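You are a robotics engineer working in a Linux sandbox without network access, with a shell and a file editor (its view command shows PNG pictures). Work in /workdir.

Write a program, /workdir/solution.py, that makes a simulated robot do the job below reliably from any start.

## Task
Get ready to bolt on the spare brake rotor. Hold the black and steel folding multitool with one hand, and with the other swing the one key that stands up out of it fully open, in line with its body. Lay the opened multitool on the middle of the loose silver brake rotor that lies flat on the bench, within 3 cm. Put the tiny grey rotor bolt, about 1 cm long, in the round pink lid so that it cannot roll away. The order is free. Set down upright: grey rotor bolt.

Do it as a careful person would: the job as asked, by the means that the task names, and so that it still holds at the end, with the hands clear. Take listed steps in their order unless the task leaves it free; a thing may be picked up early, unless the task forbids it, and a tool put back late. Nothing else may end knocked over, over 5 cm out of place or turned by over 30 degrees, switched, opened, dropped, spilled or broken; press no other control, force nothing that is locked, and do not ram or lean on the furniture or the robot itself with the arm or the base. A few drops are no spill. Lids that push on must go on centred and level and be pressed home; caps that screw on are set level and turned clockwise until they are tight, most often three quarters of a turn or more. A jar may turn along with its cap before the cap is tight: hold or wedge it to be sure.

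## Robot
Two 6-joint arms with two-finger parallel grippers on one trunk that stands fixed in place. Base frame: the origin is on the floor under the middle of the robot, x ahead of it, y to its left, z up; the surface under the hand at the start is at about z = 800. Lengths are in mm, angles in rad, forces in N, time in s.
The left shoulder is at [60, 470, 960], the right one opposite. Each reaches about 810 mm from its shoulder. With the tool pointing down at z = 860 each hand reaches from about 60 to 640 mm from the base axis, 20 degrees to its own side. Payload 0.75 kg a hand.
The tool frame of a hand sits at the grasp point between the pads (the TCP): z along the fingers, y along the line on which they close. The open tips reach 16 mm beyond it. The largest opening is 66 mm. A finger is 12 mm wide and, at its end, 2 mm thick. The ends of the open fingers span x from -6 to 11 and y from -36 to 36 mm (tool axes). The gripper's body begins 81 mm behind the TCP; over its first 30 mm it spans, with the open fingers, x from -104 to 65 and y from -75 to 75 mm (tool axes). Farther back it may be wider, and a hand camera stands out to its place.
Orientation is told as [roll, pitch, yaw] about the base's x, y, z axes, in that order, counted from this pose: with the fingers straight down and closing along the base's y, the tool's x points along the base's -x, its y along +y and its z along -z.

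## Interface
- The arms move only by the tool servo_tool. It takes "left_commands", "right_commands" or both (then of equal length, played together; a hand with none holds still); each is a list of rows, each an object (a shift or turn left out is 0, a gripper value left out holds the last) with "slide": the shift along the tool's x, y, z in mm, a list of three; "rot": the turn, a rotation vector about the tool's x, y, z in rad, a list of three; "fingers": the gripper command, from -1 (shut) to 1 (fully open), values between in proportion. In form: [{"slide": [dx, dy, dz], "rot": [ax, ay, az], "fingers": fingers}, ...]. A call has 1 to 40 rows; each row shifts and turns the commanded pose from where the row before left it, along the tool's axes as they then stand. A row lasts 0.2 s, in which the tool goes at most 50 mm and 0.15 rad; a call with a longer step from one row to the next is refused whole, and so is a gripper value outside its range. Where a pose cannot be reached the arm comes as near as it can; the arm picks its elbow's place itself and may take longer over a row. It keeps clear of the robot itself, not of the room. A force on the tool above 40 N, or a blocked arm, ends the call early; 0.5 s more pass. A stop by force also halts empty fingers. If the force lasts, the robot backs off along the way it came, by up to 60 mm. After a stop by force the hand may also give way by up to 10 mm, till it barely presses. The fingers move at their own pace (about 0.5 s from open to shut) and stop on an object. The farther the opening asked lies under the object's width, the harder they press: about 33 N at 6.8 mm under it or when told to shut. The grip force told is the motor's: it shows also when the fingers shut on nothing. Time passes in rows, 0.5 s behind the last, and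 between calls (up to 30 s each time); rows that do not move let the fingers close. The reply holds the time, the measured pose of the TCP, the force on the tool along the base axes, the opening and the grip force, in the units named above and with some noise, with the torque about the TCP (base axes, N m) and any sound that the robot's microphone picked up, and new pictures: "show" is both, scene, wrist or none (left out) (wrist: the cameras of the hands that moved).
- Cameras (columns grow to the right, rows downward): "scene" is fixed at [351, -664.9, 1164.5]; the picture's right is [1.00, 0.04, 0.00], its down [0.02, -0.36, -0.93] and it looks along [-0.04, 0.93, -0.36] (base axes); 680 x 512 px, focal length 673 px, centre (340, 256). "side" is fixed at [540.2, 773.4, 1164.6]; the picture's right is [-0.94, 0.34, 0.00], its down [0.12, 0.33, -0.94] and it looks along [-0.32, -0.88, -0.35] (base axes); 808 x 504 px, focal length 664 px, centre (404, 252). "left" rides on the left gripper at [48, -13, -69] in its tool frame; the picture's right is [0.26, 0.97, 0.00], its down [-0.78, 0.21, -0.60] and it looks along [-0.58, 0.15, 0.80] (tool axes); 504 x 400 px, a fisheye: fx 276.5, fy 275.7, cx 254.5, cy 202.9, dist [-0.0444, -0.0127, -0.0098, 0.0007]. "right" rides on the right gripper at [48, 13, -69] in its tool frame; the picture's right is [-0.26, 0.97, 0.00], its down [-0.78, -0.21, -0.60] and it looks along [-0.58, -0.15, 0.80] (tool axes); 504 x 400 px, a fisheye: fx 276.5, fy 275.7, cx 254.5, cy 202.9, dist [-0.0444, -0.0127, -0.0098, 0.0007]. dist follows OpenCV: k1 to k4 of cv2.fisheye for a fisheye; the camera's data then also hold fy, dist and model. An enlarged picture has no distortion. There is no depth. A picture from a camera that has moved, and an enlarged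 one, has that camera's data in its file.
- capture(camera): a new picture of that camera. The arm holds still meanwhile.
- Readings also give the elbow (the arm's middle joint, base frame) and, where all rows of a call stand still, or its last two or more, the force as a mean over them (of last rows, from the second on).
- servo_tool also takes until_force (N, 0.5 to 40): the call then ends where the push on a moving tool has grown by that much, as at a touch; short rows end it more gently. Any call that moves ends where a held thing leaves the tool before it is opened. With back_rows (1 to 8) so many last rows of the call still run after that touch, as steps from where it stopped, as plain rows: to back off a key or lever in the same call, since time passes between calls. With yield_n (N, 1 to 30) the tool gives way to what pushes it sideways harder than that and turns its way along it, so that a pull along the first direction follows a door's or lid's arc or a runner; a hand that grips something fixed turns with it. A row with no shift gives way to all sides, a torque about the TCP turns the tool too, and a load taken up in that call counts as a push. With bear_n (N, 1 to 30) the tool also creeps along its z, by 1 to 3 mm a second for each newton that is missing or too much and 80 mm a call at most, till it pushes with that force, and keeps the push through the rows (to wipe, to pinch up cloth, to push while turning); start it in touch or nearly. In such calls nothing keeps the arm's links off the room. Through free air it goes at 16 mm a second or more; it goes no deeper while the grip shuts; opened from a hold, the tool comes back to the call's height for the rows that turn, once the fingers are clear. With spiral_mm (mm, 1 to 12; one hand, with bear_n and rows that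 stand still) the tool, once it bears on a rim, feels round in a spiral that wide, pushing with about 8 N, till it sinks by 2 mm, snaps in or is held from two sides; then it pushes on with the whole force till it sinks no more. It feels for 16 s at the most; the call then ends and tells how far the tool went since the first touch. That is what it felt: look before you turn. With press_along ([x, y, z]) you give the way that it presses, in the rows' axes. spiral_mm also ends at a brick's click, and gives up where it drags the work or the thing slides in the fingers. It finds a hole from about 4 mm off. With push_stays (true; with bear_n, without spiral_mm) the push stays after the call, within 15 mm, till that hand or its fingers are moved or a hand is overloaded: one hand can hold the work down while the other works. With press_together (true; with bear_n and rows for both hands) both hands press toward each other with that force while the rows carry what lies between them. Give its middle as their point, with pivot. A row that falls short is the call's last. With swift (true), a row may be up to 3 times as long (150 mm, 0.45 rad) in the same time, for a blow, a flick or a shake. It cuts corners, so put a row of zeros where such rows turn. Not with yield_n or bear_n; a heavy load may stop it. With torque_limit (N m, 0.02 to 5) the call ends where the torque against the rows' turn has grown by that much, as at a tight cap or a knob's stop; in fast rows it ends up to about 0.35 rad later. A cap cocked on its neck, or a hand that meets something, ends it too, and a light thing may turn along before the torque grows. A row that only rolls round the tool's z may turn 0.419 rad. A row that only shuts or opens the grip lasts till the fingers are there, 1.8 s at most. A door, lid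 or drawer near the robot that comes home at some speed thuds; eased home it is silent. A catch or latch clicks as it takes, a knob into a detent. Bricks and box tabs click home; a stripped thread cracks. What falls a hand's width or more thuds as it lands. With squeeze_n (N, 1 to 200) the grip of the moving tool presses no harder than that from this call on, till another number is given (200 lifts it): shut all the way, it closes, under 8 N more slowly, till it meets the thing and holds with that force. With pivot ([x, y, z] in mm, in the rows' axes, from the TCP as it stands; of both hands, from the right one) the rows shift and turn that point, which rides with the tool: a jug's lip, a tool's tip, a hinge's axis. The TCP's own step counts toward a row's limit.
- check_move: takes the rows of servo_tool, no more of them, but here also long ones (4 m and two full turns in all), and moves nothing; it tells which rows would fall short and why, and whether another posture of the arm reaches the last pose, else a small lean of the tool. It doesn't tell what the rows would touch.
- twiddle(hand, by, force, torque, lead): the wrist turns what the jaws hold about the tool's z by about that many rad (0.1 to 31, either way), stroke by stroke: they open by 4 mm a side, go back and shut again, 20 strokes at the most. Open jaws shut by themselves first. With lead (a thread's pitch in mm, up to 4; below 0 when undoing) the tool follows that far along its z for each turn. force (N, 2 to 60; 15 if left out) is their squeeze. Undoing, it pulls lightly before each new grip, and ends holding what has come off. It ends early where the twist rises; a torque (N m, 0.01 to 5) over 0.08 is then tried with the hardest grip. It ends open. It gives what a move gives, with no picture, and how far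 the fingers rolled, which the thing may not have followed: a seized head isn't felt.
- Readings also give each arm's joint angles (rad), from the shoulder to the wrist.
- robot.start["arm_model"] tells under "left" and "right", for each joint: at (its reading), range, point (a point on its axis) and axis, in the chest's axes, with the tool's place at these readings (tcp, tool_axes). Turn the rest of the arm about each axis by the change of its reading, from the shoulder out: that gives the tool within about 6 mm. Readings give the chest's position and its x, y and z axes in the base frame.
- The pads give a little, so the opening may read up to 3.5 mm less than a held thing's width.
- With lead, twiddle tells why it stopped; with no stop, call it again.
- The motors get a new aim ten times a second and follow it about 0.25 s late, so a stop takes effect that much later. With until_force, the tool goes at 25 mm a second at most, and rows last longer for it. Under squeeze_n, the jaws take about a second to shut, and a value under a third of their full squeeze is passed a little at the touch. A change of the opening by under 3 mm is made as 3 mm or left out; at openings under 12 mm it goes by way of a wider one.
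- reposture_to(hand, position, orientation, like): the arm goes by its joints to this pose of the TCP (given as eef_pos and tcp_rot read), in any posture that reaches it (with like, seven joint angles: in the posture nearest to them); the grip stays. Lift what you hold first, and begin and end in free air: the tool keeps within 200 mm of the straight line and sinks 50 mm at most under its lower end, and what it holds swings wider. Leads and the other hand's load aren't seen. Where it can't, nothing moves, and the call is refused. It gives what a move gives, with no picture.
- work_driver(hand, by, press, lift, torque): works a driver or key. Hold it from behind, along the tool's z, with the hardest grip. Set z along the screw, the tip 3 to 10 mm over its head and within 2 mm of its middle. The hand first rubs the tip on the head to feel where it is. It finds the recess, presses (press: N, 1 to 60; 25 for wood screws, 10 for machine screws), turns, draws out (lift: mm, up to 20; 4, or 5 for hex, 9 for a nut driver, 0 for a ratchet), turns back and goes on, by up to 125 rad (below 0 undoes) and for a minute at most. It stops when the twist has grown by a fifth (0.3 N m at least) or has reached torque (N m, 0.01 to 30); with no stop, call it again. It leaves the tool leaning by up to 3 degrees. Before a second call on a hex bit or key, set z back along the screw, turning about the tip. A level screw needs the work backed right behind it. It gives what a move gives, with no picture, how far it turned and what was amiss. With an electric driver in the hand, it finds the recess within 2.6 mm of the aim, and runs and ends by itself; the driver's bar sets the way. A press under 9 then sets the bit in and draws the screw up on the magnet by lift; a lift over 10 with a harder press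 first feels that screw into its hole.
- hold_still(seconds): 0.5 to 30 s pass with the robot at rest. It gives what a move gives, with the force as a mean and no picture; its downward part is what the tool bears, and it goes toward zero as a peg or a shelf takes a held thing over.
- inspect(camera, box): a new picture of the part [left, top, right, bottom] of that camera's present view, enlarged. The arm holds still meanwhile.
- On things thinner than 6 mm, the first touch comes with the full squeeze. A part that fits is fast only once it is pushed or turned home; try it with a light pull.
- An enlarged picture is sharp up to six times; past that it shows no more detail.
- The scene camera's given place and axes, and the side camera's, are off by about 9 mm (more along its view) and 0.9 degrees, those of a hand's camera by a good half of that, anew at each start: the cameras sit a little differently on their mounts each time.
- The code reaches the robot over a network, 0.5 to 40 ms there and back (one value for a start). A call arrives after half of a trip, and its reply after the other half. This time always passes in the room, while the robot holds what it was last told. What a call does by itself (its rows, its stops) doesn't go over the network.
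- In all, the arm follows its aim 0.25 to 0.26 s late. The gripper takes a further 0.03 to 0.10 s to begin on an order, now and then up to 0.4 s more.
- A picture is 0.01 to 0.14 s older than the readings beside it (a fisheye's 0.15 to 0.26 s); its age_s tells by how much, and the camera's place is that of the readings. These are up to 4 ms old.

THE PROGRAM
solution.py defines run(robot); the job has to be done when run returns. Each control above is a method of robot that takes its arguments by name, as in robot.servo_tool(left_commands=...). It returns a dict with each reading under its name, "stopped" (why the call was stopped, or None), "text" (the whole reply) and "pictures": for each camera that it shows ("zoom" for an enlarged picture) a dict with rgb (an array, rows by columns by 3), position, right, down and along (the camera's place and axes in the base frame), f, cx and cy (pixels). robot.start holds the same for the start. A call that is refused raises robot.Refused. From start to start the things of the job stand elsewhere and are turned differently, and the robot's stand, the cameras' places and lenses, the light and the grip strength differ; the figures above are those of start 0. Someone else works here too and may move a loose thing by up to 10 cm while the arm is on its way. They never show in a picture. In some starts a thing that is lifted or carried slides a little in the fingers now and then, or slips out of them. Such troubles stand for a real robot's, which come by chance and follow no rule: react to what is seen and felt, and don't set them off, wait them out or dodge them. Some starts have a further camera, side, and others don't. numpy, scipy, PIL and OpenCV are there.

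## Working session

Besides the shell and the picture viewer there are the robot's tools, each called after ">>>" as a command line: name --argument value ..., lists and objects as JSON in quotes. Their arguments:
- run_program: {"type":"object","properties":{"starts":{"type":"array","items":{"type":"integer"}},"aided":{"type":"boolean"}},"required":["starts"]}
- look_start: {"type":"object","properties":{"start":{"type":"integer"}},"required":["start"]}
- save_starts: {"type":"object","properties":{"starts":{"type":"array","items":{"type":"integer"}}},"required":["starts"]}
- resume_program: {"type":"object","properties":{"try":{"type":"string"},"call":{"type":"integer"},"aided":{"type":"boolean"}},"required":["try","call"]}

Start 0 reads:
time_s: 0.0
left_eef_pos: [345.4, 77.6, 966.4]
left_tcp_rot: [0.009, 0.007, -0.002]
left_contact_force: [-0.4, 1.0, 0.5]
left_moment: [0.03, 0.02, 0.01]
left_gripper_width: 66.0
left_finger_force: 0.0
left_joint angles: [0.941, 0.471, 0.0, 1.213, 0.002, 1.47, 0.939]
left_elbow: [171.9, 317.1, 1200.2]
right_eef_pos: [307.0, -177.3, 1093.4]
right_tcp_rot: [-0.009, 0.004, 0.0]
right_contact_force: [0.1, -0.4, -0.1]
right_moment: [-0.04, 0.0, 0.02]
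right_gripper_width: 66.0
right_finger_force: 0.2
right_joint angles: [0.871, 0.094, 0.0, 1.342, -0.002, 1.714, 0.869]
right_elbow: [115.8, -403.1, 1252.9]
chest position: [0.0, 0.0, 959.9]
chest axes: [[1.0, -0.0002, 0.0], [0.0002, 1.0, 0.0], [0.0, 0.0, 1.0]]
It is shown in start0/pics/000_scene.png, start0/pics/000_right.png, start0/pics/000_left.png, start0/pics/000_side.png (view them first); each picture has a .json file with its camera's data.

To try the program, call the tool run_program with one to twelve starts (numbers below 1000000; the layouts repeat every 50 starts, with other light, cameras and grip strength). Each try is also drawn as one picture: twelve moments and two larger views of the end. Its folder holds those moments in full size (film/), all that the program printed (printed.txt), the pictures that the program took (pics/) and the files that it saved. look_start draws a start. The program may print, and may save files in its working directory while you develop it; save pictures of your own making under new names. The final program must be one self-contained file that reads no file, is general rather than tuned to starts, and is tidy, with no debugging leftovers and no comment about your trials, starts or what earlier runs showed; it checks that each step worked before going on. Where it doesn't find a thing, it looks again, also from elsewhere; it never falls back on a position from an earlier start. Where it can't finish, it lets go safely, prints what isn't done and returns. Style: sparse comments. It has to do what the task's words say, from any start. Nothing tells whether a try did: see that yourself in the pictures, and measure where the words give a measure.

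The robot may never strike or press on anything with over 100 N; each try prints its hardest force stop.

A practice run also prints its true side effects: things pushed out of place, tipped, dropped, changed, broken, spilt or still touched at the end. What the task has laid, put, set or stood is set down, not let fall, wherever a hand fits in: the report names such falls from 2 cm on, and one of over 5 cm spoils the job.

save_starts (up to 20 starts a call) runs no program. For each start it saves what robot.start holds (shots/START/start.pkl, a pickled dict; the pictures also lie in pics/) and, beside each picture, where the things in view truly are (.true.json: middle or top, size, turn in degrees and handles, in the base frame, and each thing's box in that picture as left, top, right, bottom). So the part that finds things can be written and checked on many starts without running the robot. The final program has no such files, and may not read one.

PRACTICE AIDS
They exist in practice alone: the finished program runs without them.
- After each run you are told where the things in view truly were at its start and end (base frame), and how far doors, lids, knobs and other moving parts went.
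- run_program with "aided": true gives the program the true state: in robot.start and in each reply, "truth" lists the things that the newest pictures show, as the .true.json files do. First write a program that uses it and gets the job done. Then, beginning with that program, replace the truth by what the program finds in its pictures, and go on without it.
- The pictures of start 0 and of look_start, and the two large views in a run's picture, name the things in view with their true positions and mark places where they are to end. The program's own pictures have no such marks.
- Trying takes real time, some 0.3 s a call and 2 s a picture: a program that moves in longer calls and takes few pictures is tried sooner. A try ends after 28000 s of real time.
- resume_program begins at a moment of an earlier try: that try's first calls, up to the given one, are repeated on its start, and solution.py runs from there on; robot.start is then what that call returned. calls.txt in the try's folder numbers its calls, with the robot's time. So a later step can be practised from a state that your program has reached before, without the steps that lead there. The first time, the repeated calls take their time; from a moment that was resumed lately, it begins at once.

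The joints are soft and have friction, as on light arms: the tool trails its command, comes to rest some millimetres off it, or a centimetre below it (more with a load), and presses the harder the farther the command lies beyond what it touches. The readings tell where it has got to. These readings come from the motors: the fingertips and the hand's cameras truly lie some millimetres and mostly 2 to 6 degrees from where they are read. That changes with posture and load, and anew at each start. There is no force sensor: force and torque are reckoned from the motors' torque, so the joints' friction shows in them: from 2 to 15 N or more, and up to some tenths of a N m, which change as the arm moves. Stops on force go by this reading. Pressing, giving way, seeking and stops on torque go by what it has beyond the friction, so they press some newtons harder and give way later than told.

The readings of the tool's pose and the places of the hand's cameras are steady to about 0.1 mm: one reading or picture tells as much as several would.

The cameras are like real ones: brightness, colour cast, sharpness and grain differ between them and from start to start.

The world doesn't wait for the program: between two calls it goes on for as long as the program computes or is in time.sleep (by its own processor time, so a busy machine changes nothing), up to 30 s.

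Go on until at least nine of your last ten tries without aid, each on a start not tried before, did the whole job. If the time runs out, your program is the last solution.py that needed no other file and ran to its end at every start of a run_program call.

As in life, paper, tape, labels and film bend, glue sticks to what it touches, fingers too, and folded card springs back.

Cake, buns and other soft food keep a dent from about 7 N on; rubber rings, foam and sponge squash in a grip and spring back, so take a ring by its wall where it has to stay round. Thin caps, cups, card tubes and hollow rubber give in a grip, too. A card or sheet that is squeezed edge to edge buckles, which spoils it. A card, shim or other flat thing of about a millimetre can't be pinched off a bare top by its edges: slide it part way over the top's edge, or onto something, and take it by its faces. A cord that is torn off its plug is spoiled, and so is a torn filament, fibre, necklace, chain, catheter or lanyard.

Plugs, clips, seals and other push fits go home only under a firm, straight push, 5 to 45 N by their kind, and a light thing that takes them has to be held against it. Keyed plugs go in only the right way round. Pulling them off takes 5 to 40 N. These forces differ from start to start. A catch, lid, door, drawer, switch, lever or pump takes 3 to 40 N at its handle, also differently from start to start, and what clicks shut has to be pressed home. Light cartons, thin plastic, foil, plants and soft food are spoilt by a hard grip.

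```bash
cd /workdir; ls -laR . | head -50; nproc; free -g; python3 -c "import cv2, scipy, numpy; print(cv2.__version__, scipy.__version__, numpy.__version__)"; cat start0/pics/*.json
```

```text
.:
total 16
drwxr-xr-x  4 agent agent 4096 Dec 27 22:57 .
drwxr-xr-x 22 root  root  4096 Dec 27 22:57 ..
drwxr-xr-x  2 agent agent 4096 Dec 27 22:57 pics
drwxr-xr-x  3 agent agent 4096 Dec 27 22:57 start0

./pics:
total 8
drwxr-xr-x 2 agent agent 4096 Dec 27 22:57 .
drwxr-xr-x 4 agent agent 4096 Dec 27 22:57 ..

./start0:
total 12
drwxr-xr-x 3 agent agent 4096 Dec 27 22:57 .
drwxr-xr-x 4 agent agent 4096 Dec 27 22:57 ..
drwxr-xr-x 2 agent agent 4096 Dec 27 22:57 pics

./start0/pics:
total 1720
drwxr-xr-x 2 agent agent   4096 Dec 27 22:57 .
drwxr-xr-x 3 agent agent   4096 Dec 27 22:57 ..
-rw-r--r-- 1 agent agent    272 Jan  1  1970 000_left.json
-rw-r--r-- 1 agent agent 256078 Jan  1  1970 000_left.png
-rw-r--r-- 1 agent agent    277 Jan  1  1970 000_right.json
-rw-r--r-- 1 agent agent 326062 Jan  1  1970 000_right.png
-rw-r--r-- 1 agent agent    196 Jan  1  1970 000_scene.json
-rw-r--r-- 1 agent agent 519001 Jan  1  1970 000_scene.png
-rw-r--r-- 1 agent agent    193 Jan  1  1970 000_side.json
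-rw-r--r-- 1 agent agent 628197 Jan  1  1970 000_side.png
2
               total        used        free      shared  buff/cache   available
Mem:               3           0           3           0           0           3
Swap:              0           0           0
4.12.0 1.16.1 2.3.5
{"position": [298.4, 64.8, 1035.4], "right": [-0.2537, 0.9672, 0.0104], "down": [0.7803, 0.1983, 0.5931], "along": [0.5717, 0.1586, -0.805], "f": 276.5, "cx": 254.5, "cy": 202.9, "fy": 275.7, "dist": [-0.0444, -0.0127, -0.0098, 0.0007], "model": "fisheye", "age_s": 0.207}{"position": [258.7, -164.4, 1162.8], "right": [0.2564, 0.9665, -0.0095], "down": [0.7775, -0.2004, 0.5961], "along": [0.5743, -0.1602, -0.8028], "f": 276.5, "cx": 254.5, "cy": 202.9, "fy": 275.7, "dist": [-0.0444, -0.0127, -0.0098, 0.0007], "model": "fisheye", "age_s": 0.156}{"position": [351.0, -664.9, 1164.5], "right": [0.9991, 0.0419, 0.0], "down": [0.0151, -0.3603, -0.9327], "along": [-0.0391, 0.9319, -0.3606], "f": 672.7, "cx": 340.0, "cy": 256.0, "age_s": 0.035}{"position": [540.2, 773.4, 1164.6], "right": [-0.9392, 0.3434, 0.0], "down": [0.121, 0.331, -0.9359], "along": [-0.3213, -0.879, -0.3524], "f": 664.3, "cx": 404.0, "cy": 252.0, "age_s": 0.028}
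```

View /workdir/start0/pics/000_scene.png

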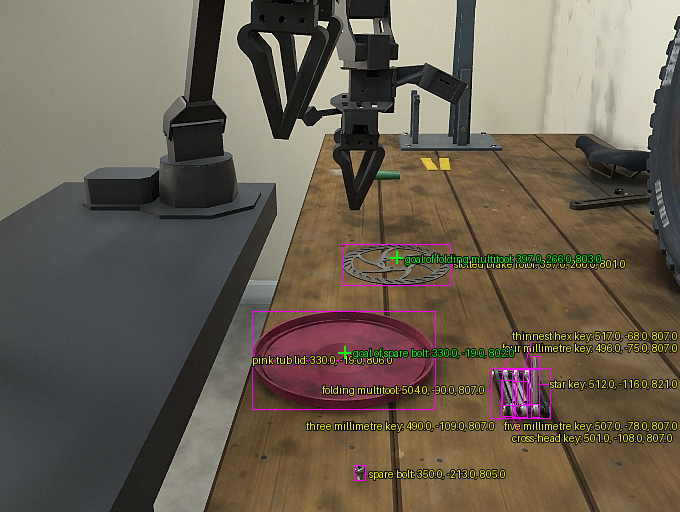

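View /workdir/start0/pics/000_side.png

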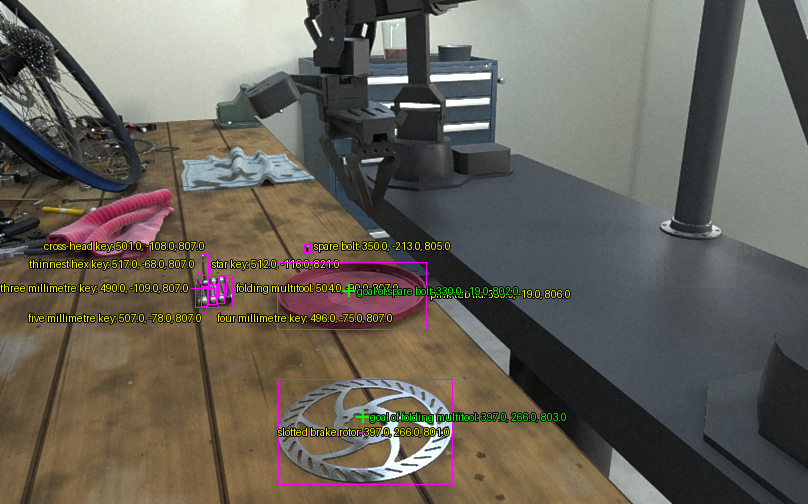

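View /workdir/start0/pics/000_left.png

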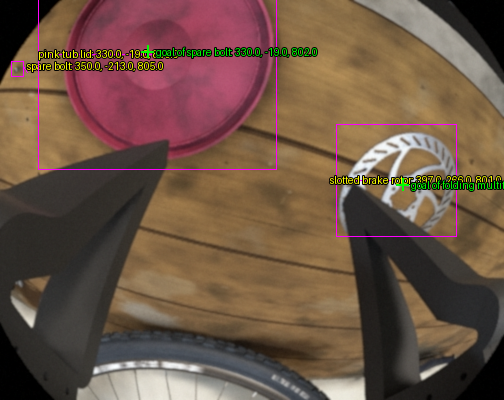

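View /workdir/start0/pics/000_right.png

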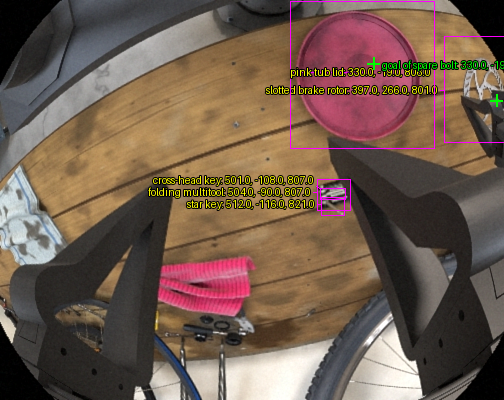

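>>> save_starts --starts '[0,1,2,3,4,5,6,7,8,9,10,11,12,13,14,15,16,17,18,19]'

```text
shots/0: start.pkl, pics/000_scene.true.json, pics/000_right.true.json, pics/000_left.true.json, pics/000_side.true.json
shots/1: start.pkl, pics/000_scene.true.json, pics/000_right.true.json, pics/000_left.true.json, pics/000_side.true.json
shots/2: start.pkl, pics/000_scene.true.json, pics/000_right.true.json, pics/000_left.true.json, pics/000_side.true.json
shots/3: start.pkl, pics/000_scene.true.json, pics/000_right.true.json, pics/000_left.true.json, pics/000_side.true.json
shots/4: start.pkl, pics/000_scene.true.json, pics/000_right.true.json, pics/000_left.true.json, pics/000_side.true.json
shots/5: start.pkl, pics/000_scene.true.json, pics/000_right.true.json, pics/000_left.true.json, pics/000_side.true.json
shots/6: start.pkl, pics/000_scene.true.json, pics/000_right.true.json, pics/000_left.true.json, pics/000_side.true.json
shots/7: start.pkl, pics/000_scene.true.json, pics/000_right.true.json, pics/000_left.true.json, pics/000_side.true.json
shots/8: start.pkl, pics/000_scene.true.json, pics/000_right.true.json, pics/000_left.true.json, pics/000_side.true.json
shots/9: start.pkl, pics/000_scene.true.json, pics/000_right.true.json, pics/000_left.true.json, pics/000_side.true.json
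shots/10: start.pkl, pics/000_scene.true.json, pics/000_right.true.json, pics/000_left.true.json, pics/000_side.true.json
shots/11: start.pkl, pics/000_scene.true.json, pics/000_right.true.json, pics/000_left.true.json, pics/000_side.true.json
shots/12: start.pkl, pics/000_scene.true.json, pics/000_right.true.json, pics/000_left.true.json, pics/000_side.true.json
shots/13: start.pkl, pics/000_scene.true.json, pics/000_right.true.json, pics/000_left.true.json, pics/000_side.true.json
shots/14: start.pkl, pics/000_scene.true.json, pics/000_right.true.json, pics/000_left.true.json, pics/000_side.true.json
shots/15: start.pkl, pics/000_scene.true.json, pics/000_right.true.json, pics/000_left.true.json, pics/000_side.true.json
shots/16: start.pkl, pics/000_scene.true.json, pics/000_right.true.json, pics/000_left.true.json, pics/000_side.true.json
shots/17: start.pkl, pics/000_scene.true.json, pics/000_right.true.json, pics/000_left.true.json, pics/000_side.true.json
shots/18: start.pkl, pics/000_scene.true.json, pics/000_right.true.json, pics/000_left.true.json, pics/000_side.true.json
shots/19: start.pkl, pics/000_scene.true.json, pics/000_right.true.json, pics/000_left.true.json, pics/000_side.true.json
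```

>>> save_starts --starts '[20,21,22,23,24,25,26,27,28,29,30,31,32,33,34,35,36,37,38,39]'

```text
shots/20: start.pkl, pics/000_scene.true.json, pics/000_right.true.json, pics/000_left.true.json, pics/000_side.true.json
shots/21: start.pkl, pics/000_scene.true.json, pics/000_right.true.json, pics/000_left.true.json, pics/000_side.true.json
shots/22: start.pkl, pics/000_scene.true.json, pics/000_right.true.json, pics/000_left.true.json, pics/000_side.true.json
shots/23: start.pkl, pics/000_scene.true.json, pics/000_right.true.json, pics/000_left.true.json, pics/000_side.true.json
shots/24: start.pkl, pics/000_scene.true.json, pics/000_right.true.json, pics/000_left.true.json, pics/000_side.true.json
shots/25: start.pkl, pics/000_scene.true.json, pics/000_right.true.json, pics/000_left.true.json, pics/000_side.true.json
shots/26: start.pkl, pics/000_scene.true.json, pics/000_right.true.json, pics/000_left.true.json, pics/000_side.true.json
shots/27: start.pkl, pics/000_scene.true.json, pics/000_right.true.json, pics/000_left.true.json, pics/000_side.true.json
shots/28: start.pkl, pics/000_scene.true.json, pics/000_right.true.json, pics/000_left.true.json, pics/000_side.true.json
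shots/29: start.pkl, pics/000_scene.true.json, pics/000_right.true.json, pics/000_left.true.json, pics/000_side.true.json
shots/30: start.pkl, pics/000_scene.true.json, pics/000_right.true.json, pics/000_left.true.json, pics/000_side.true.json
shots/31: start.pkl, pics/000_scene.true.json, pics/000_right.true.json, pics/000_left.true.json, pics/000_side.true.json
shots/32: start.pkl, pics/000_scene.true.json, pics/000_right.true.json, pics/000_left.true.json, pics/000_side.true.json
shots/33: start.pkl, pics/000_scene.true.json, pics/000_right.true.json, pics/000_left.true.json, pics/000_side.true.json
shots/34: start.pkl, pics/000_scene.true.json, pics/000_right.true.json, pics/000_left.true.json, pics/000_side.true.json
shots/35: start.pkl, pics/000_scene.true.json, pics/000_right.true.json, pics/000_left.true.json, pics/000_side.true.json
shots/36: start.pkl, pics/000_scene.true.json, pics/000_right.true.json, pics/000_left.true.json, pics/000_side.true.json
shots/37: start.pkl, pics/000_scene.true.json, pics/000_right.true.json, pics/000_left.true.json, pics/000_side.true.json
shots/38: start.pkl, pics/000_scene.true.json, pics/000_right.true.json, pics/000_left.true.json, pics/000_side.true.json
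shots/39: start.pkl, pics/000_scene.true.json, pics/000_right.true.json, pics/000_left.true.json, pics/000_side.true.json
```

```bash
cd /workdir; ls shots/0/pics; cat shots/0/pics/000_scene.true.json; python3 -c "
import pickle
d=pickle.load(open('shots/0/start.pkl','rb'))
for k,v in d.items():
    if k=='pictures':
        for c,p in v.items():
            print(c,{kk:(vv.shape if hasattr(vv,'shape') else vv) for kk,vv in p.items()})
    else: print(k,repr(v))
"
```

```text
000_left.json
000_left.png
000_left.true.json
000_right.json
000_right.png
000_right.true.json
000_scene.json
000_scene.png
000_scene.true.json
000_side.json
000_side.png
000_side.true.json
{"time_s": 0.0, "things": [{"name": "folding multitool", "centre": [504.0, -90.0, 807.0], "size": [76.0, 39.0, 14.0], "yaw": -90.0, "tilt": 0, "foot_top_z": [800.0, 814.0], "box": [491, 368, 550, 418]}, {"name": "star key", "centre": [512.0, -116.0, 821.0], "moves": "turns", "axis": [1.0, 0.0, 0.0], "pivot": [512.0, -121.0, 807.0], "now": 70.0, "shut_open": [0.0, 180.0], "box": [531, 356, 539, 417]}, {"name": "slotted brake rotor", "centre": [397.0, 266.0, 801.0], "size": [160.0, 160.0, 2.0], "yaw": 16.0, "tilt": 0, "foot_top_z": [800.0, 802.0], "box": [342, 244, 450, 285]}, {"name": "spare bolt", "centre": [350.0, -213.0, 805.0], "size": [9.0, 9.0, 11.0], "yaw": -108.0, "tilt": 0, "foot_top_z": [800.0, 811.0], "box": [354, 465, 365, 480]}, {"name": "pink lid", "top": [330.0, -19.0, 802.0], "size": [120.0, 120.0], "yaw": -109.0}, {"name": "pink tub lid", "centre": [330.0, -19.0, 806.0], "size": [195.0, 195.0, 12.0], "yaw": -109.0, "tilt": 0, "foot_top_z": [800.0, 812.0], "box": [252, 311, 435, 409]}, {"name": "four millimetre key", "centre": [496.0, -75.0, 807.0], "moves": "turns", "axis": [-1.0, 0.0, 0.0], "pivot":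 [496.0, -59.0, 807.0], "now": -0.0, "shut_open": [0.0, 180.0], "box": [502, 369, 517, 405]}, {"name": "five millimetre key", "centre": [507.0, -78.0, 807.0], "moves": "turns", "axis": [-1.0, 0.0, 0.0], "pivot": [507.0, -59.0, 807.0], "now": -0.0, "shut_open": [0.0, 180.0], "box": [512, 369, 529, 405]}, {"name": "thinnest hex key", "centre": [517.0, -68.0, 807.0], "moves": "turns", "axis": [-1.0, 0.0, 0.0], "pivot": [517.0, -59.0, 807.0], "now": -0.0, "shut_open": [0.0, 180.0], "box": [523, 369, 539, 404]}, {"name": "three millimetre key", "centre": [490.0, -109.0, 807.0], "moves": "turns", "axis": [1.0, 0.0, 0.0], "pivot": [490.0, -121.0, 807.0], "now": -0.0, "shut_open": [0.0, 180.0], "box": [501, 380, 515, 416]}, {"name": "cross-head key", "centre": [501.0, -108.0, 807.0], "moves": "turns", "axis": [1.0, 0.0, 0.0], "pivot": [501.0, -121.0, 807.0], "now": -0.0, "shut_open": [0.0, 180.0], "box": [512, 381, 527, 417]}]}stopped None
text 'time_s: 0.0\nleft_eef_pos: [345.4, 77.6, 966.4]\nleft_tcp_rot: [0.009, 0.007, -0.002]\nleft_contact_force: [-0.4, 1.0, 0.5]\nleft_moment: [0.03, 0.02, 0.01]\nleft_gripper_width: 66.0\nleft_finger_force: 0.0\nleft_joint angles: [0.941, 0.471, 0.0, 1.213, 0.002, 1.47, 0.939]\nleft_elbow: [171.9, 317.1, 1200.2]\nright_eef_pos: [307.0, -177.3, 1093.4]\nright_tcp_rot: [-0.009, 0.004, 0.0]\nright_contact_force: [0.1, -0.4, -0.1]\nright_moment: [-0.04, 0.0, 0.02]\nright_gripper_width: 66.0\nright_finger_force: 0.2\nright_joint angles: [0.871, 0.094, 0.0, 1.342, -0.002, 1.714, 0.869]\nright_elbow: [115.8, -403.1, 1252.9]\nchest position: [0.0, 0.0, 959.9]\nchest axes: [[1.0, -0.0002, 0.0], [0.0002, 1.0, 0.0], [0.0, 0.0, 1.0]]'
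time_s 0.0
left_eef_pos [345.4, 77.6, 966.4]
left_tcp_rot [0.009, 0.007, -0.002]
left_contact_force [-0.4, 1.0, 0.5]
left_moment [0.03, 0.02, 0.01]
left_gripper_width 66.0
left_finger_force 0.0
left_joint angles [0.941, 0.471, 0.0, 1.213, 0.002, 1.47, 0.939]
left_elbow [171.9, 317.1, 1200.2]
right_eef_pos [307.0, -177.3, 1093.4]
right_tcp_rot [-0.009, 0.004, 0.0]
right_contact_force [0.1, -0.4, -0.1]
right_moment [-0.04, 0.0, 0.02]
right_gripper_width 66.0
right_finger_force 0.2
right_joint angles [0.871, 0.094, 0.0, 1.342, -0.002, 1.714, 0.869]
right_elbow [115.8, -403.1, 1252.9]
chest position [0.0, 0.0, 959.9]
chest axes [[1.0, -0.0002, 0.0], [0.0002, 1.0, 0.0], [0.0, 0.0, 1.0]]
scene {'position': (3,), 'right': (3,), 'down': (3,), 'along': (3,), 'f': 672.7, 'cx': 340.0, 'cy': 256.0, 'age_s': 0.035, 'rgb': (512, 680, 3)}
right {'position': (3,), 'right': (3,), 'down': (3,), 'along': (3,), 'f': 276.5, 'cx': 254.5, 'cy': 202.9, 'fy': 275.7, 'dist': (4,), 'model': 'fisheye', 'age_s': 0.156, 'rgb': (400, 504, 3)}
left {'position': (3,), 'right': (3,), 'down': (3,), 'along': (3,), 'f': 276.5, 'cx': 254.5, 'cy': 202.9, 'fy': 275.7, 'dist': (4,), 'model': 'fisheye', 'age_s': 0.207, 'rgb': (400, 504, 3)}
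side {'position': (3,), 'right': (3,), 'down': (3,), 'along': (3,), 'f': 664.3, 'cx': 404.0, 'cy': 252.0, 'age_s': 0.028, 'rgb': (504, 808, 3)}
arm_model {'left': {'at': [0.94161, 0.47159, 0.0, 1.213, 0.00122, 1.46904, 0.93899], 'range': [[-3.05433, 3.05433], [-1.81514, 1.22173], [0.0, 0.0], [0.03491, 3.10669], [-3.05433, 3.05433], [-1.8326, 2.19911], [-3.05433, 3.05433]], 'point': [[60.0, 470.0, -48.0], [60.0, 470.0, 0.0], [60.0, 470.0, 0.0], [171.4, 316.9, 240.2], [288.4, 156.3, 217.5], [346.9, 76.0, 206.1], [346.0, 76.9, 101.4]], 'axis': [[0.0, 0.0, -1.0], [0.8085, 0.5886, 0.0], [0.0, 0.0, 0.0], [0.8085, 0.5886, 0.0], [-0.5847, 0.8032, 0.1136], [0.8084, 0.5887, -0.0013], [0.0082, -0.0091, 0.9999]], 'slides': [False, False, False, False, False, False, False], 'tcp': [345.3, 77.8, 6.4], 'tool_axes': [[-1.0, 0.0016, 0.0074], [0.0016, 1.0, 0.009], [-0.0074, 0.0091, -0.9999]]}, 'right': {'at': [0.87109, 0.09477, 0.0, 1.34181, -0.00192, 1.71461, 0.86952], 'range': [[-3.05433, 3.05433], [-1.81514, 1.22173], [0.0, 0.0], [0.03491, 3.10669], [-3.05433, 3.05433], [-1.8326, 2.19911], [-3.05433, 3.05433]], 'point': [[60.0, -470.0, -48.1], [60.0, -470.0, 0.0], [60.0, -470.0, 0.0], [116.5, -402.9, 293.0], [244.1, -251.3, 319.8], [307.9, -175.5, 333.2], [307.4, -176.4, 228.4]], 'axis': [[0.0, 0.0, 1.0], [-0.765, 0.644, 0.0], [0.0, 0.0, 0.0], [-0.765, 0.644, 0.0], [0.6382, 0.7581, 0.1338], [-0.7648, 0.6442, -0.0019], [-0.0047, -0.0085, -1.0]], 'slides': [False, False, False, False, False, False, False], 'tcp': [307.1, -177.2, 133.4], 'tool_axes': [[-1.0, -0.0004, 0.0039], [-0.0004, 1.0, -0.0085], [-0.0039, -0.0085, -1.0]]}}
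```

>>> save_starts --starts '[40,41,42,43,44,45,46,47,48,49]'

```text
shots/40: start.pkl, pics/000_scene.true.json, pics/000_right.true.json, pics/000_left.true.json, pics/000_side.true.json
shots/41: start.pkl, pics/000_scene.true.json, pics/000_right.true.json, pics/000_left.true.json, pics/000_side.true.json
shots/42: start.pkl, pics/000_scene.true.json, pics/000_right.true.json, pics/000_left.true.json, pics/000_side.true.json
shots/43: start.pkl, pics/000_scene.true.json, pics/000_right.true.json, pics/000_left.true.json, pics/000_side.true.json
shots/44: start.pkl, pics/000_scene.true.json, pics/000_right.true.json, pics/000_left.true.json, pics/000_side.true.json
shots/45: start.pkl, pics/000_scene.true.json, pics/000_right.true.json, pics/000_left.true.json, pics/000_side.true.json
shots/46: start.pkl, pics/000_scene.true.json, pics/000_right.true.json, pics/000_left.true.json, pics/000_side.true.json
shots/47: start.pkl, pics/000_scene.true.json, pics/000_right.true.json, pics/000_left.true.json, pics/000_side.true.json
shots/48: start.pkl, pics/000_scene.true.json, pics/000_right.true.json, pics/000_left.true.json, pics/000_side.true.json
shots/49: start.pkl, pics/000_scene.true.json, pics/000_right.true.json, pics/000_left.true.json, pics/000_side.true.json
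```

```bash
cd /workdir; cat > summ.py <<'E'
import json,pickle,glob,os
import numpy as np
for s in range(50):
    if not os.path.exists(f'shots/{s}'): continue
    d=pickle.load(open(f'shots/{s}/start.pkl','rb'))
    T={}
    for f in glob.glob(f'shots/{s}/pics/*.true.json'):
        for t in json.load(open(f))['things']: T[t['name']]=t
    m=T.get('folding multitool');b=T.get('spare bolt');r=T.get('slotted brake rotor');l=T.get('pink tub lid')
    ks=[(n,t) for n,t in T.items() if 'now' in t and t['now']>5]
    print(s,list(d['pictures']),'MT',m and (m['centre'],m['size'],m['yaw']),'B',b and (b['centre'],b['size'],b['tilt']),'R',r and (r['centre'],r['size'][0]),'L',l and (l['centre'],l['size']))
    print('    ',[(n,t['now'],t['pivot'],t['axis']) for n,t in ks], [n for n in T if 'key' not in n and n not in('folding multitool','spare bolt','slotted brake rotor','pink tub lid','pink lid')], len([n for n in T if 'key' in n]))
E
python3 summ.py
```

```text
0 ['scene', 'right', 'left', 'side'] MT ([504.0, -90.0, 807.0], [76.0, 39.0, 14.0], -90.0) B ([350.0, -213.0, 805.0], [9.0, 9.0, 11.0], 0) R ([397.0, 266.0, 801.0], 160.0) L ([330.0, -19.0, 806.0], [195.0, 195.0, 12.0])
     [('star key', 70.0, [512.0, -121.0, 807.0], [1.0, 0.0, 0.0])] [] 6
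1 ['scene', 'right', 'left', 'side'] MT ([496.0, -168.0, 807.0], [76.0, 39.0, 14.0], -90.0) B ([420.0, -346.0, 805.0], [9.0, 9.0, 11.0], 0) R ([311.0, 91.0, 801.0], 160.0) L ([328.0, -135.0, 806.0], [195.0, 195.0, 12.0])
     [('star key', 70.0, [504.0, -199.0, 807.0], [1.0, 0.0, 0.0])] ['pink rag'] 6
2 ['scene', 'right', 'left', 'side'] MT ([470.0, -66.0, 807.0], [76.0, 39.0, 14.0], -90.0) B ([532.0, -216.0, 805.0], [9.0, 9.0, 11.0], 0) R ([367.0, 202.0, 801.0], 160.0) L ([318.0, -65.0, 806.0], [195.0, 195.0, 12.0])
     [('star key', 70.0, [478.0, -97.0, 807.0], [1.0, 0.0, 0.0])] ['pink rag', 'combination pliers', 'pliers handle'] 6
3 ['scene', 'right', 'left', 'side'] MT ([494.0, -88.0, 807.0], [76.0, 39.0, 14.0], -90.0) B ([517.0, -155.0, 805.0], [9.0, 9.0, 11.0], 0) R ([368.0, 246.0, 801.0], 160.0) L ([317.0, -81.0, 806.0], [195.0, 195.0, 12.0])
     [('star key', 70.0, [502.0, -119.0, 807.0], [1.0, 0.0, 0.0])] ['pink rag', 'combination pliers'] 6
4 ['scene', 'right', 'left', 'side'] MT ([501.0, 53.0, 807.0], [76.0, 39.0, 14.0], -90.0) B ([507.0, -63.0, 805.0], [9.0, 9.0, 11.0], 0) R ([389.0, 299.0, 801.0], 160.0) L ([301.0, -39.0, 806.0], [195.0, 195.0, 12.0])
     [('star key', 70.0, [509.0, 22.0, 807.0], [1.0, 0.0, 0.0])] [] 6
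5 ['scene', 'right', 'left', 'side'] MT ([565.0, 18.0, 807.0], [76.0, 39.0, 14.0], -90.0) B ([455.0, -227.0, 805.0], [9.0, 9.0, 11.0], 0) R ([487.0, 255.0, 801.0], 160.0) L ([395.0, -47.0, 806.0], [195.0, 195.0, 12.0])
     [('star key', 70.0, [573.0, -13.0, 807.0], [1.0, 0.0, 0.0])] [] 6
6 ['scene', 'right', 'left', 'side'] MT ([561.0, -158.0, 807.0], [76.0, 39.0, 14.0], -90.0) B ([575.0, -229.0, 805.0], [9.0, 9.0, 11.0], 0) R ([360.0, 228.0, 801.0], 160.0) L ([373.0, -114.0, 806.0], [195.0, 195.0, 12.0])
     [('star key', 70.0, [569.0, -189.0, 807.0], [1.0, 0.0, 0.0])] ['pink rag'] 6
7 ['scene', 'right', 'left', 'side'] MT ([435.0, -182.0, 807.0], [76.0, 39.0, 14.0], -90.0) B ([537.0, -181.0, 805.0], [9.0, 9.0, 11.0], 0) R ([375.0, 214.0, 801.0], 160.0) L ([315.0, -9.0, 806.0], [195.0, 195.0, 12.0])
     [('star key', 70.0, [443.0, -213.0, 807.0], [1.0, 0.0, 0.0])] ['pink rag', 'combination pliers', 'pliers handle', 'headset top cap', 'long cap bolt'] 6
8 ['scene', 'right', 'left', 'side'] MT ([591.0, 73.0, 807.0], [76.0, 39.0, 14.0], -90.0) B ([509.0, -214.0, 805.0], [9.0, 9.0, 11.0], 0) R ([461.0, 159.0, 801.0], 160.0) L ([360.0, -153.0, 806.0], [195.0, 195.0, 12.0])
     [('star key', 70.0, [599.0, 42.0, 807.0], [1.0, 0.0, 0.0])] ['green star driver', 'tyre lever', 'right rim feeler'] 3
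9 ['scene', 'right', 'left', 'side'] MT ([509.0, -59.0, 807.0], [76.0, 39.0, 14.0], -90.0) B ([481.0, -333.0, 805.0], [9.0, 9.0, 11.0], 0) R ([478.0, 161.0, 801.0], 160.0) L ([330.0, -208.0, 806.0], [195.0, 195.0, 12.0])
     [('star key', 70.0, [517.0, -90.0, 807.0], [1.0, 0.0, 0.0])] ['pink rag', 'combination pliers', 'pliers handle', 'chalk stub', 'headset top cap'] 6
10 ['scene', 'right', 'left', 'side'] MT ([481.0, -94.0, 807.0], [76.0, 39.0, 14.0], -90.0) B ([429.0, -254.0, 805.0], [9.0, 9.0, 11.0], 0) R ([487.0, 210.0, 801.0], 160.0) L ([311.0, -140.0, 806.0], [195.0, 195.0, 12.0])
     [('star key', 70.0, [489.0, -125.0, 807.0], [1.0, 0.0, 0.0])] ['pink rag', 'combination pliers', 'pliers handle'] 6
11 ['scene', 'right', 'left', 'side'] MT ([485.0, 63.0, 807.0], [76.0, 39.0, 14.0], -90.0) B ([401.0, -266.0, 805.0], [9.0, 9.0, 11.0], 0) R ([433.0, 236.0, 801.0], 160.0) L ([337.0, -58.0, 806.0], [195.0, 195.0, 12.0])
     [('star key', 70.0, [493.0, 32.0, 807.0], [1.0, 0.0, 0.0])] [] 6
12 ['scene', 'right', 'left', 'side'] MT ([514.0, 9.0, 807.0], [76.0, 39.0, 14.0], -90.0) B ([401.0, -251.0, 805.0], [9.0, 9.0, 11.0], 0) R ([348.0, 145.0, 801.0], 160.0) L ([322.0, -107.0, 806.0], [195.0, 195.0, 12.0])
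     [('star key', 70.0, [522.0, -22.0, 807.0], [1.0, 0.0, 0.0])] ['pink rag'] 6
13 ['scene', 'right', 'left', 'side'] MT ([455.0, 17.0, 807.0], [76.0, 39.0, 14.0], -90.0) B ([464.0, -95.0, 805.0], [9.0, 9.0, 11.0], 0) R ([426.0, 185.0, 801.0], 160.0) L ([316.0, -74.0, 806.0], [195.0, 195.0, 12.0])
     [('star key', 70.0, [463.0, -14.0, 807.0], [1.0, 0.0, 0.0])] [] 6
14 ['scene', 'right', 'left', 'side'] MT ([591.0, -39.0, 807.0], [76.0, 39.0, 14.0], -90.0) B ([374.0, -250.0, 805.0], [9.0, 9.0, 11.0], 0) R ([528.0, 150.0, 801.0], 160.0) L ([416.0, -80.0, 806.0], [195.0, 195.0, 12.0])
     [('star key', 70.0, [599.0, -70.0, 807.0], [1.0, 0.0, 0.0])] [] 6
15 ['scene', 'right', 'left', 'side'] MT ([570.0, -142.0, 807.0], [76.0, 39.0, 14.0], -90.0) B ([528.0, -100.0, 805.0], [9.0, 9.0, 11.0], 0) R ([411.0, 144.0, 801.0], 160.0) L ([390.0, -94.0, 806.0], [195.0, 195.0, 12.0])
     [('star key', 70.0, [578.0, -173.0, 807.0], [1.0, 0.0, 0.0])] [] 6
16 ['scene', 'right', 'left', 'side'] MT ([523.0, -97.0, 807.0], [76.0, 39.0, 14.0], -90.0) B ([473.0, -141.0, 805.0], [9.0, 9.0, 11.0], 0) R ([497.0, 223.0, 801.0], 160.0) L ([320.0, -89.0, 806.0], [195.0, 195.0, 12.0])
     [('star key', 70.0, [531.0, -128.0, 807.0], [1.0, 0.0, 0.0])] [] 6
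17 ['scene', 'right', 'left', 'side'] MT ([490.0, -31.0, 807.0], [76.0, 39.0, 14.0], -90.0) B ([483.0, -126.0, 805.0], [9.0, 9.0, 11.0], 0) R ([408.0, 289.0, 801.0], 160.0) L ([326.0, -22.0, 806.0], [195.0, 195.0, 12.0])
     [('star key', 70.0, [498.0, -62.0, 807.0], [1.0, 0.0, 0.0])] [] 6
18 ['scene', 'right', 'left', 'side'] MT ([537.0, -31.0, 807.0], [76.0, 39.0, 14.0], -90.0) B ([470.0, -228.0, 805.0], [9.0, 9.0, 11.0], 0) R ([362.0, 235.0, 801.0], 160.0) L ([311.0, -240.0, 806.0], [195.0, 195.0, 12.0])
     [('star key', 70.0, [545.0, -62.0, 807.0], [1.0, 0.0, 0.0])] ['pink rag', 'combination pliers', 'pliers handle', 'long cap bolt', 'headset top cap'] 6
19 ['scene', 'right', 'left', 'side'] MT ([490.0, 63.0, 807.0], [76.0, 39.0, 14.0], -90.0) B ([529.0, -224.0, 805.0], [9.0, 9.0, 11.0], 0) R ([361.0, 245.0, 801.0], 160.0) L ([340.0, -206.0, 806.0], [195.0, 195.0, 12.0])
     [('star key', 70.0, [498.0, 32.0, 807.0], [1.0, 0.0, 0.0])] [] 6
20 ['scene', 'right', 'left', 'side'] MT ([536.0, 49.0, 807.0], [76.0, 39.0, 14.0], -90.0) B ([506.0, -171.0, 805.0], [9.0, 9.0, 11.0], 0) R ([399.0, 251.0, 801.0], 160.0) L ([365.0, -166.0, 806.0], [195.0, 195.0, 12.0])
     [('star key', 70.0, [544.0, 18.0, 807.0], [1.0, 0.0, 0.0])] [] 6
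21 ['scene', 'right', 'left', 'side'] MT ([569.0, 2.0, 807.0], [76.0, 39.0, 14.0], -90.0) B ([404.0, -262.0, 805.0], [9.0, 9.0, 11.0], 0) R ([377.0, 136.0, 801.0], 160.0) L ([391.0, -100.0, 806.0], [195.0, 195.0, 12.0])
     [('star key', 70.0, [577.0, -29.0, 807.0], [1.0, 0.0, 0.0])] [] 6
22 ['scene', 'right', 'left', 'side'] MT ([522.0, -26.0, 807.0], [76.0, 39.0, 14.0], -90.0) B ([480.0, -241.0, 805.0], [9.0, 9.0, 11.0], 0) R ([313.0, 167.0, 801.0], 160.0) L ([344.0, -189.0, 806.0], [195.0, 195.0, 12.0])
     [('star key', 70.0, [530.0, -57.0, 807.0], [1.0, 0.0, 0.0])] [] 6
23 ['scene', 'right', 'left', 'side'] MT ([475.0, -40.0, 807.0], [76.0, 39.0, 14.0], -90.0) B ([531.0, -205.0, 805.0], [9.0, 9.0, 11.0], 0) R ([358.0, 249.0, 801.0], 160.0) L ([320.0, -53.0, 806.0], [195.0, 195.0, 12.0])
     [('star key', 70.0, [483.0, -71.0, 807.0], [1.0, 0.0, 0.0])] ['pink rag'] 6
24 ['scene', 'right', 'left', 'side'] MT ([531.0, 43.0, 807.0], [76.0, 39.0, 14.0], -90.0) B ([415.0, -281.0, 805.0], [9.0, 9.0, 11.0], 0) R ([431.0, 194.0, 801.0], 160.0) L ([355.0, -53.0, 806.0], [195.0, 195.0, 12.0])
     [('star key', 70.0, [539.0, 12.0, 807.0], [1.0, 0.0, 0.0])] [] 6
25 ['scene', 'right', 'left', 'side'] MT ([503.0, 104.0, 807.0], [76.0, 39.0, 14.0], -90.0) B ([531.0, -173.0, 805.0], [9.0, 9.0, 11.0], 0) R ([310.0, 162.0, 801.0], 160.0) L ([311.0, -74.0, 806.0], [195.0, 195.0, 12.0])
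     [('star key', 70.0, [511.0, 73.0, 807.0], [1.0, 0.0, 0.0])] [] 6
26 ['scene', 'right', 'left', 'side'] MT ([531.0, -40.0, 807.0], [76.0, 39.0, 14.0], -90.0) B ([501.0, -241.0, 805.0], [9.0, 9.0, 11.0], 0) R ([495.0, 142.0, 801.0], 160.0) L ([330.0, -56.0, 806.0], [195.0, 195.0, 12.0])
     [('star key', 70.0, [539.0, -71.0, 807.0], [1.0, 0.0, 0.0])] ['pink rag'] 6
27 ['scene', 'right', 'left', 'side'] MT ([522.0, -90.0, 807.0], [76.0, 39.0, 14.0], -90.0) B ([377.0, -306.0, 805.0], [9.0, 9.0, 11.0], 0) R ([369.0, 195.0, 801.0], 160.0) L ([337.0, -45.0, 806.0], [195.0, 195.0, 12.0])
     [('star key', 70.0, [530.0, -121.0, 807.0], [1.0, 0.0, 0.0])] [] 6
28 ['scene', 'right', 'left', 'side'] MT ([538.0, 152.0, 807.0], [76.0, 39.0, 14.0], -90.0) B ([554.0, -152.0, 805.0], [9.0, 9.0, 11.0], 0) R ([369.0, 257.0, 801.0], 160.0) L ([385.0, -17.0, 806.0], [195.0, 195.0, 12.0])
     [('star key', 70.0, [546.0, 121.0, 807.0], [1.0, 0.0, 0.0])] [] 6
29 ['scene', 'right', 'left', 'side'] MT ([563.0, -10.0, 807.0], [76.0, 39.0, 14.0], -90.0) B ([433.0, -269.0, 805.0], [9.0, 9.0, 11.0], 0) R ([401.0, 286.0, 801.0], 160.0) L ([378.0, -46.0, 806.0], [195.0, 195.0, 12.0])
     [('star key', 70.0, [571.0, -41.0, 807.0], [1.0, 0.0, 0.0])] ['pink rag'] 6
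30 ['scene', 'right', 'left', 'side'] MT ([511.0, 162.0, 807.0], [76.0, 39.0, 14.0], -90.0) B ([315.0, -169.0, 805.0], [9.0, 9.0, 11.0], 0) R ([373.0, 310.0, 801.0], 160.0) L ([334.0, -6.0, 806.0], [195.0, 195.0, 12.0])
     [('star key', 70.0, [519.0, 131.0, 807.0], [1.0, 0.0, 0.0])] ['pink rag'] 6
31 ['scene', 'right', 'left', 'side'] MT ([530.0, 101.0, 807.0], [76.0, 39.0, 14.0], -90.0) B ([398.0, -207.0, 805.0], [9.0, 9.0, 11.0], 0) R ([314.0, 260.0, 801.0], 160.0) L ([329.0, -33.0, 806.0], [195.0, 195.0, 12.0])
     [('star key', 70.0, [538.0, 70.0, 807.0], [1.0, 0.0, 0.0])] [] 6
32 ['scene', 'right', 'left', 'side'] MT ([527.0, 50.0, 807.0], [76.0, 39.0, 14.0], -90.0) B ([335.0, -198.0, 805.0], [9.0, 9.0, 11.0], 0) R ([377.0, 326.0, 801.0], 160.0) L ([347.0, 14.0, 806.0], [195.0, 195.0, 12.0])
     [('star key', 70.0, [535.0, 19.0, 807.0], [1.0, 0.0, 0.0])] [] 6
33 ['scene', 'right', 'left', 'side'] MT ([542.0, -84.0, 807.0], [76.0, 39.0, 14.0], -90.0) B ([446.0, -181.0, 805.0], [9.0, 9.0, 11.0], 0) R ([336.0, 210.0, 801.0], 160.0) L ([329.0, -19.0, 806.0], [195.0, 195.0, 12.0])
     [('star key', 70.0, [550.0, -115.0, 807.0], [1.0, 0.0, 0.0])] ['pink rag', 'combination pliers', 'pliers handle', 'headset top cap', 'long cap bolt'] 6
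34 ['scene', 'right', 'left', 'side'] MT ([576.0, -134.0, 807.0], [76.0, 39.0, 14.0], -90.0) B ([541.0, -358.0, 805.0], [9.0, 9.0, 11.0], 0) R ([532.0, 200.0, 801.0], 160.0) L ([401.0, -53.0, 806.0], [195.0, 195.0, 12.0])
     [('star key', 70.0, [584.0, -165.0, 807.0], [1.0, 0.0, 0.0])] ['pink rag'] 6
35 ['scene', 'right', 'left', 'side'] MT ([510.0, 168.0, 807.0], [76.0, 39.0, 14.0], -90.0) B ([462.0, -259.0, 805.0], [9.0, 9.0, 11.0], 0) R ([349.0, 277.0, 801.0], 160.0) L ([352.0, 78.0, 806.0], [195.0, 195.0, 12.0])
     [('star key', 70.0, [518.0, 137.0, 807.0], [1.0, 0.0, 0.0])] [] 6
36 ['scene', 'right', 'left', 'side'] MT ([532.0, -66.0, 807.0], [76.0, 39.0, 14.0], -90.0) B ([417.0, -168.0, 805.0], [9.0, 9.0, 11.0], 0) R ([377.0, 248.0, 801.0], 160.0) L ([323.0, 18.0, 806.0], [195.0, 195.0, 12.0])
     [('star key', 70.0, [540.0, -97.0, 807.0], [1.0, 0.0, 0.0])] [] 6
37 ['scene', 'right', 'left', 'side'] MT ([534.0, -76.0, 807.0], [76.0, 39.0, 14.0], -90.0) B ([363.0, -259.0, 805.0], [9.0, 9.0, 11.0], 0) R ([326.0, 130.0, 801.0], 160.0) L ([334.0, -126.0, 806.0], [195.0, 195.0, 12.0])
     [('star key', 70.0, [542.0, -107.0, 807.0], [1.0, 0.0, 0.0])] ['pink rag', 'chalk stub', 'combination pliers', 'pliers handle'] 6
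38 ['scene', 'right', 'left', 'side'] MT ([477.0, 65.0, 807.0], [76.0, 39.0, 14.0], -90.0) B ([468.0, -109.0, 805.0], [9.0, 9.0, 11.0], 0) R ([309.0, 247.0, 801.0], 160.0) L ([310.0, -132.0, 806.0], [195.0, 195.0, 12.0])
     [('star key', 70.0, [485.0, 34.0, 807.0], [1.0, 0.0, 0.0])] [] 6
39 ['scene', 'right', 'left', 'side'] MT ([594.0, -173.0, 807.0], [76.0, 39.0, 14.0], -90.0) B ([505.0, -157.0, 805.0], [9.0, 9.0, 11.0], 0) R ([461.0, 240.0, 801.0], 160.0) L ([355.0, -35.0, 806.0], [195.0, 195.0, 12.0])
     [('star key', 70.0, [602.0, -204.0, 807.0], [1.0, 0.0, 0.0])] ['pink rag'] 6
40 ['scene', 'right', 'left', 'side'] MT ([572.0, 18.0, 807.0], [76.0, 39.0, 14.0], -90.0) B ([597.0, -89.0, 805.0], [9.0, 9.0, 11.0], 0) R ([407.0, 257.0, 801.0], 160.0) L ([405.0, -30.0, 806.0], [195.0, 195.0, 12.0])
     [('star key', 70.0, [580.0, -13.0, 807.0], [1.0, 0.0, 0.0])] [] 6
41 ['scene', 'right', 'left', 'side'] MT ([536.0, -59.0, 807.0], [76.0, 39.0, 14.0], -90.0) B ([482.0, -285.0, 805.0], [9.0, 9.0, 11.0], 0) R ([391.0, 223.0, 801.0], 160.0) L ([364.0, -144.0, 806.0], [195.0, 195.0, 12.0])
     [('star key', 70.0, [544.0, -90.0, 807.0], [1.0, 0.0, 0.0])] ['pink rag'] 6
42 ['scene', 'right', 'left', 'side'] MT ([565.0, -50.0, 807.0], [76.0, 39.0, 14.0], -90.0) B ([494.0, -260.0, 805.0], [9.0, 9.0, 11.0], 0) R ([521.0, 231.0, 801.0], 160.0) L ([377.0, -110.0, 806.0], [195.0, 195.0, 12.0])
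     [('star key', 70.0, [573.0, -81.0, 807.0], [1.0, 0.0, 0.0])] ['pink rag'] 6
43 ['scene', 'right', 'left', 'side'] MT ([558.0, 34.0, 807.0], [76.0, 39.0, 14.0], -90.0) B ([536.0, -183.0, 805.0], [9.0, 9.0, 11.0], 0) R ([362.0, 120.0, 801.0], 160.0) L ([367.0, -212.0, 806.0], [195.0, 195.0, 12.0])
     [('star key', 70.0, [566.0, 3.0, 807.0], [1.0, 0.0, 0.0])] [] 6
44 ['scene', 'right', 'left', 'side'] MT ([487.0, -59.0, 807.0], [76.0, 39.0, 14.0], -90.0) B ([362.0, -337.0, 805.0], [9.0, 9.0, 11.0], 0) R ([369.0, 255.0, 801.0], 160.0) L ([318.0, -156.0, 806.0], [195.0, 195.0, 12.0])
     [('star key', 70.0, [495.0, -90.0, 807.0], [1.0, 0.0, 0.0])] ['pink rag', 'combination pliers', 'pliers handle'] 6
45 ['scene', 'right', 'left', 'side'] MT ([522.0, 18.0, 807.0], [76.0, 39.0, 14.0], -90.0) B ([450.0, -375.0, 805.0], [9.0, 9.0, 11.0], 0) R ([437.0, 229.0, 801.0], 160.0) L ([348.0, -107.0, 806.0], [195.0, 195.0, 12.0])
     [('star key', 70.0, [530.0, -13.0, 807.0], [1.0, 0.0, 0.0])] [] 6
46 ['scene', 'right', 'left', 'side'] MT ([546.0, -124.0, 807.0], [76.0, 39.0, 14.0], -90.0) B ([379.0, -217.0, 805.0], [9.0, 9.0, 11.0], 0) R ([353.0, 298.0, 801.0], 160.0) L ([320.0, -56.0, 806.0], [195.0, 195.0, 12.0])
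     [('star key', 70.0, [554.0, -155.0, 807.0], [1.0, 0.0, 0.0])] [] 6
47 ['scene', 'right', 'left', 'side'] MT ([483.0, 128.0, 807.0], [76.0, 39.0, 14.0], -90.0) B ([508.0, -198.0, 805.0], [9.0, 9.0, 11.0], 0) R ([325.0, 176.0, 801.0], 160.0) L ([304.0, -139.0, 806.0], [195.0, 195.0, 12.0])
     [('star key', 70.0, [491.0, 97.0, 807.0], [1.0, 0.0, 0.0])] [] 6
48 ['scene', 'right', 'left', 'side'] MT ([470.0, -138.0, 807.0], [76.0, 39.0, 14.0], -90.0) B ([453.0, -286.0, 805.0], [9.0, 9.0, 11.0], 0) R ([352.0, 253.0, 801.0], 160.0) L ([340.0, -80.0, 806.0], [195.0, 195.0, 12.0])
     [('star key', 70.0, [478.0, -169.0, 807.0], [1.0, 0.0, 0.0])] ['pink rag', 'chalk stub', 'combination pliers', 'pliers handle', 'headset top cap'] 6
49 ['scene', 'right', 'left', 'side'] MT ([438.0, 24.0, 807.0], [76.0, 39.0, 14.0], -90.0) B ([498.0, -157.0, 805.0], [9.0, 9.0, 11.0], 0) R ([397.0, 172.0, 801.0], 160.0) L ([321.0, -135.0, 806.0], [195.0, 195.0, 12.0])
     [('star key', 70.0, [446.0, -7.0, 807.0], [1.0, 0.0, 0.0])] ['pink rag'] 6
```

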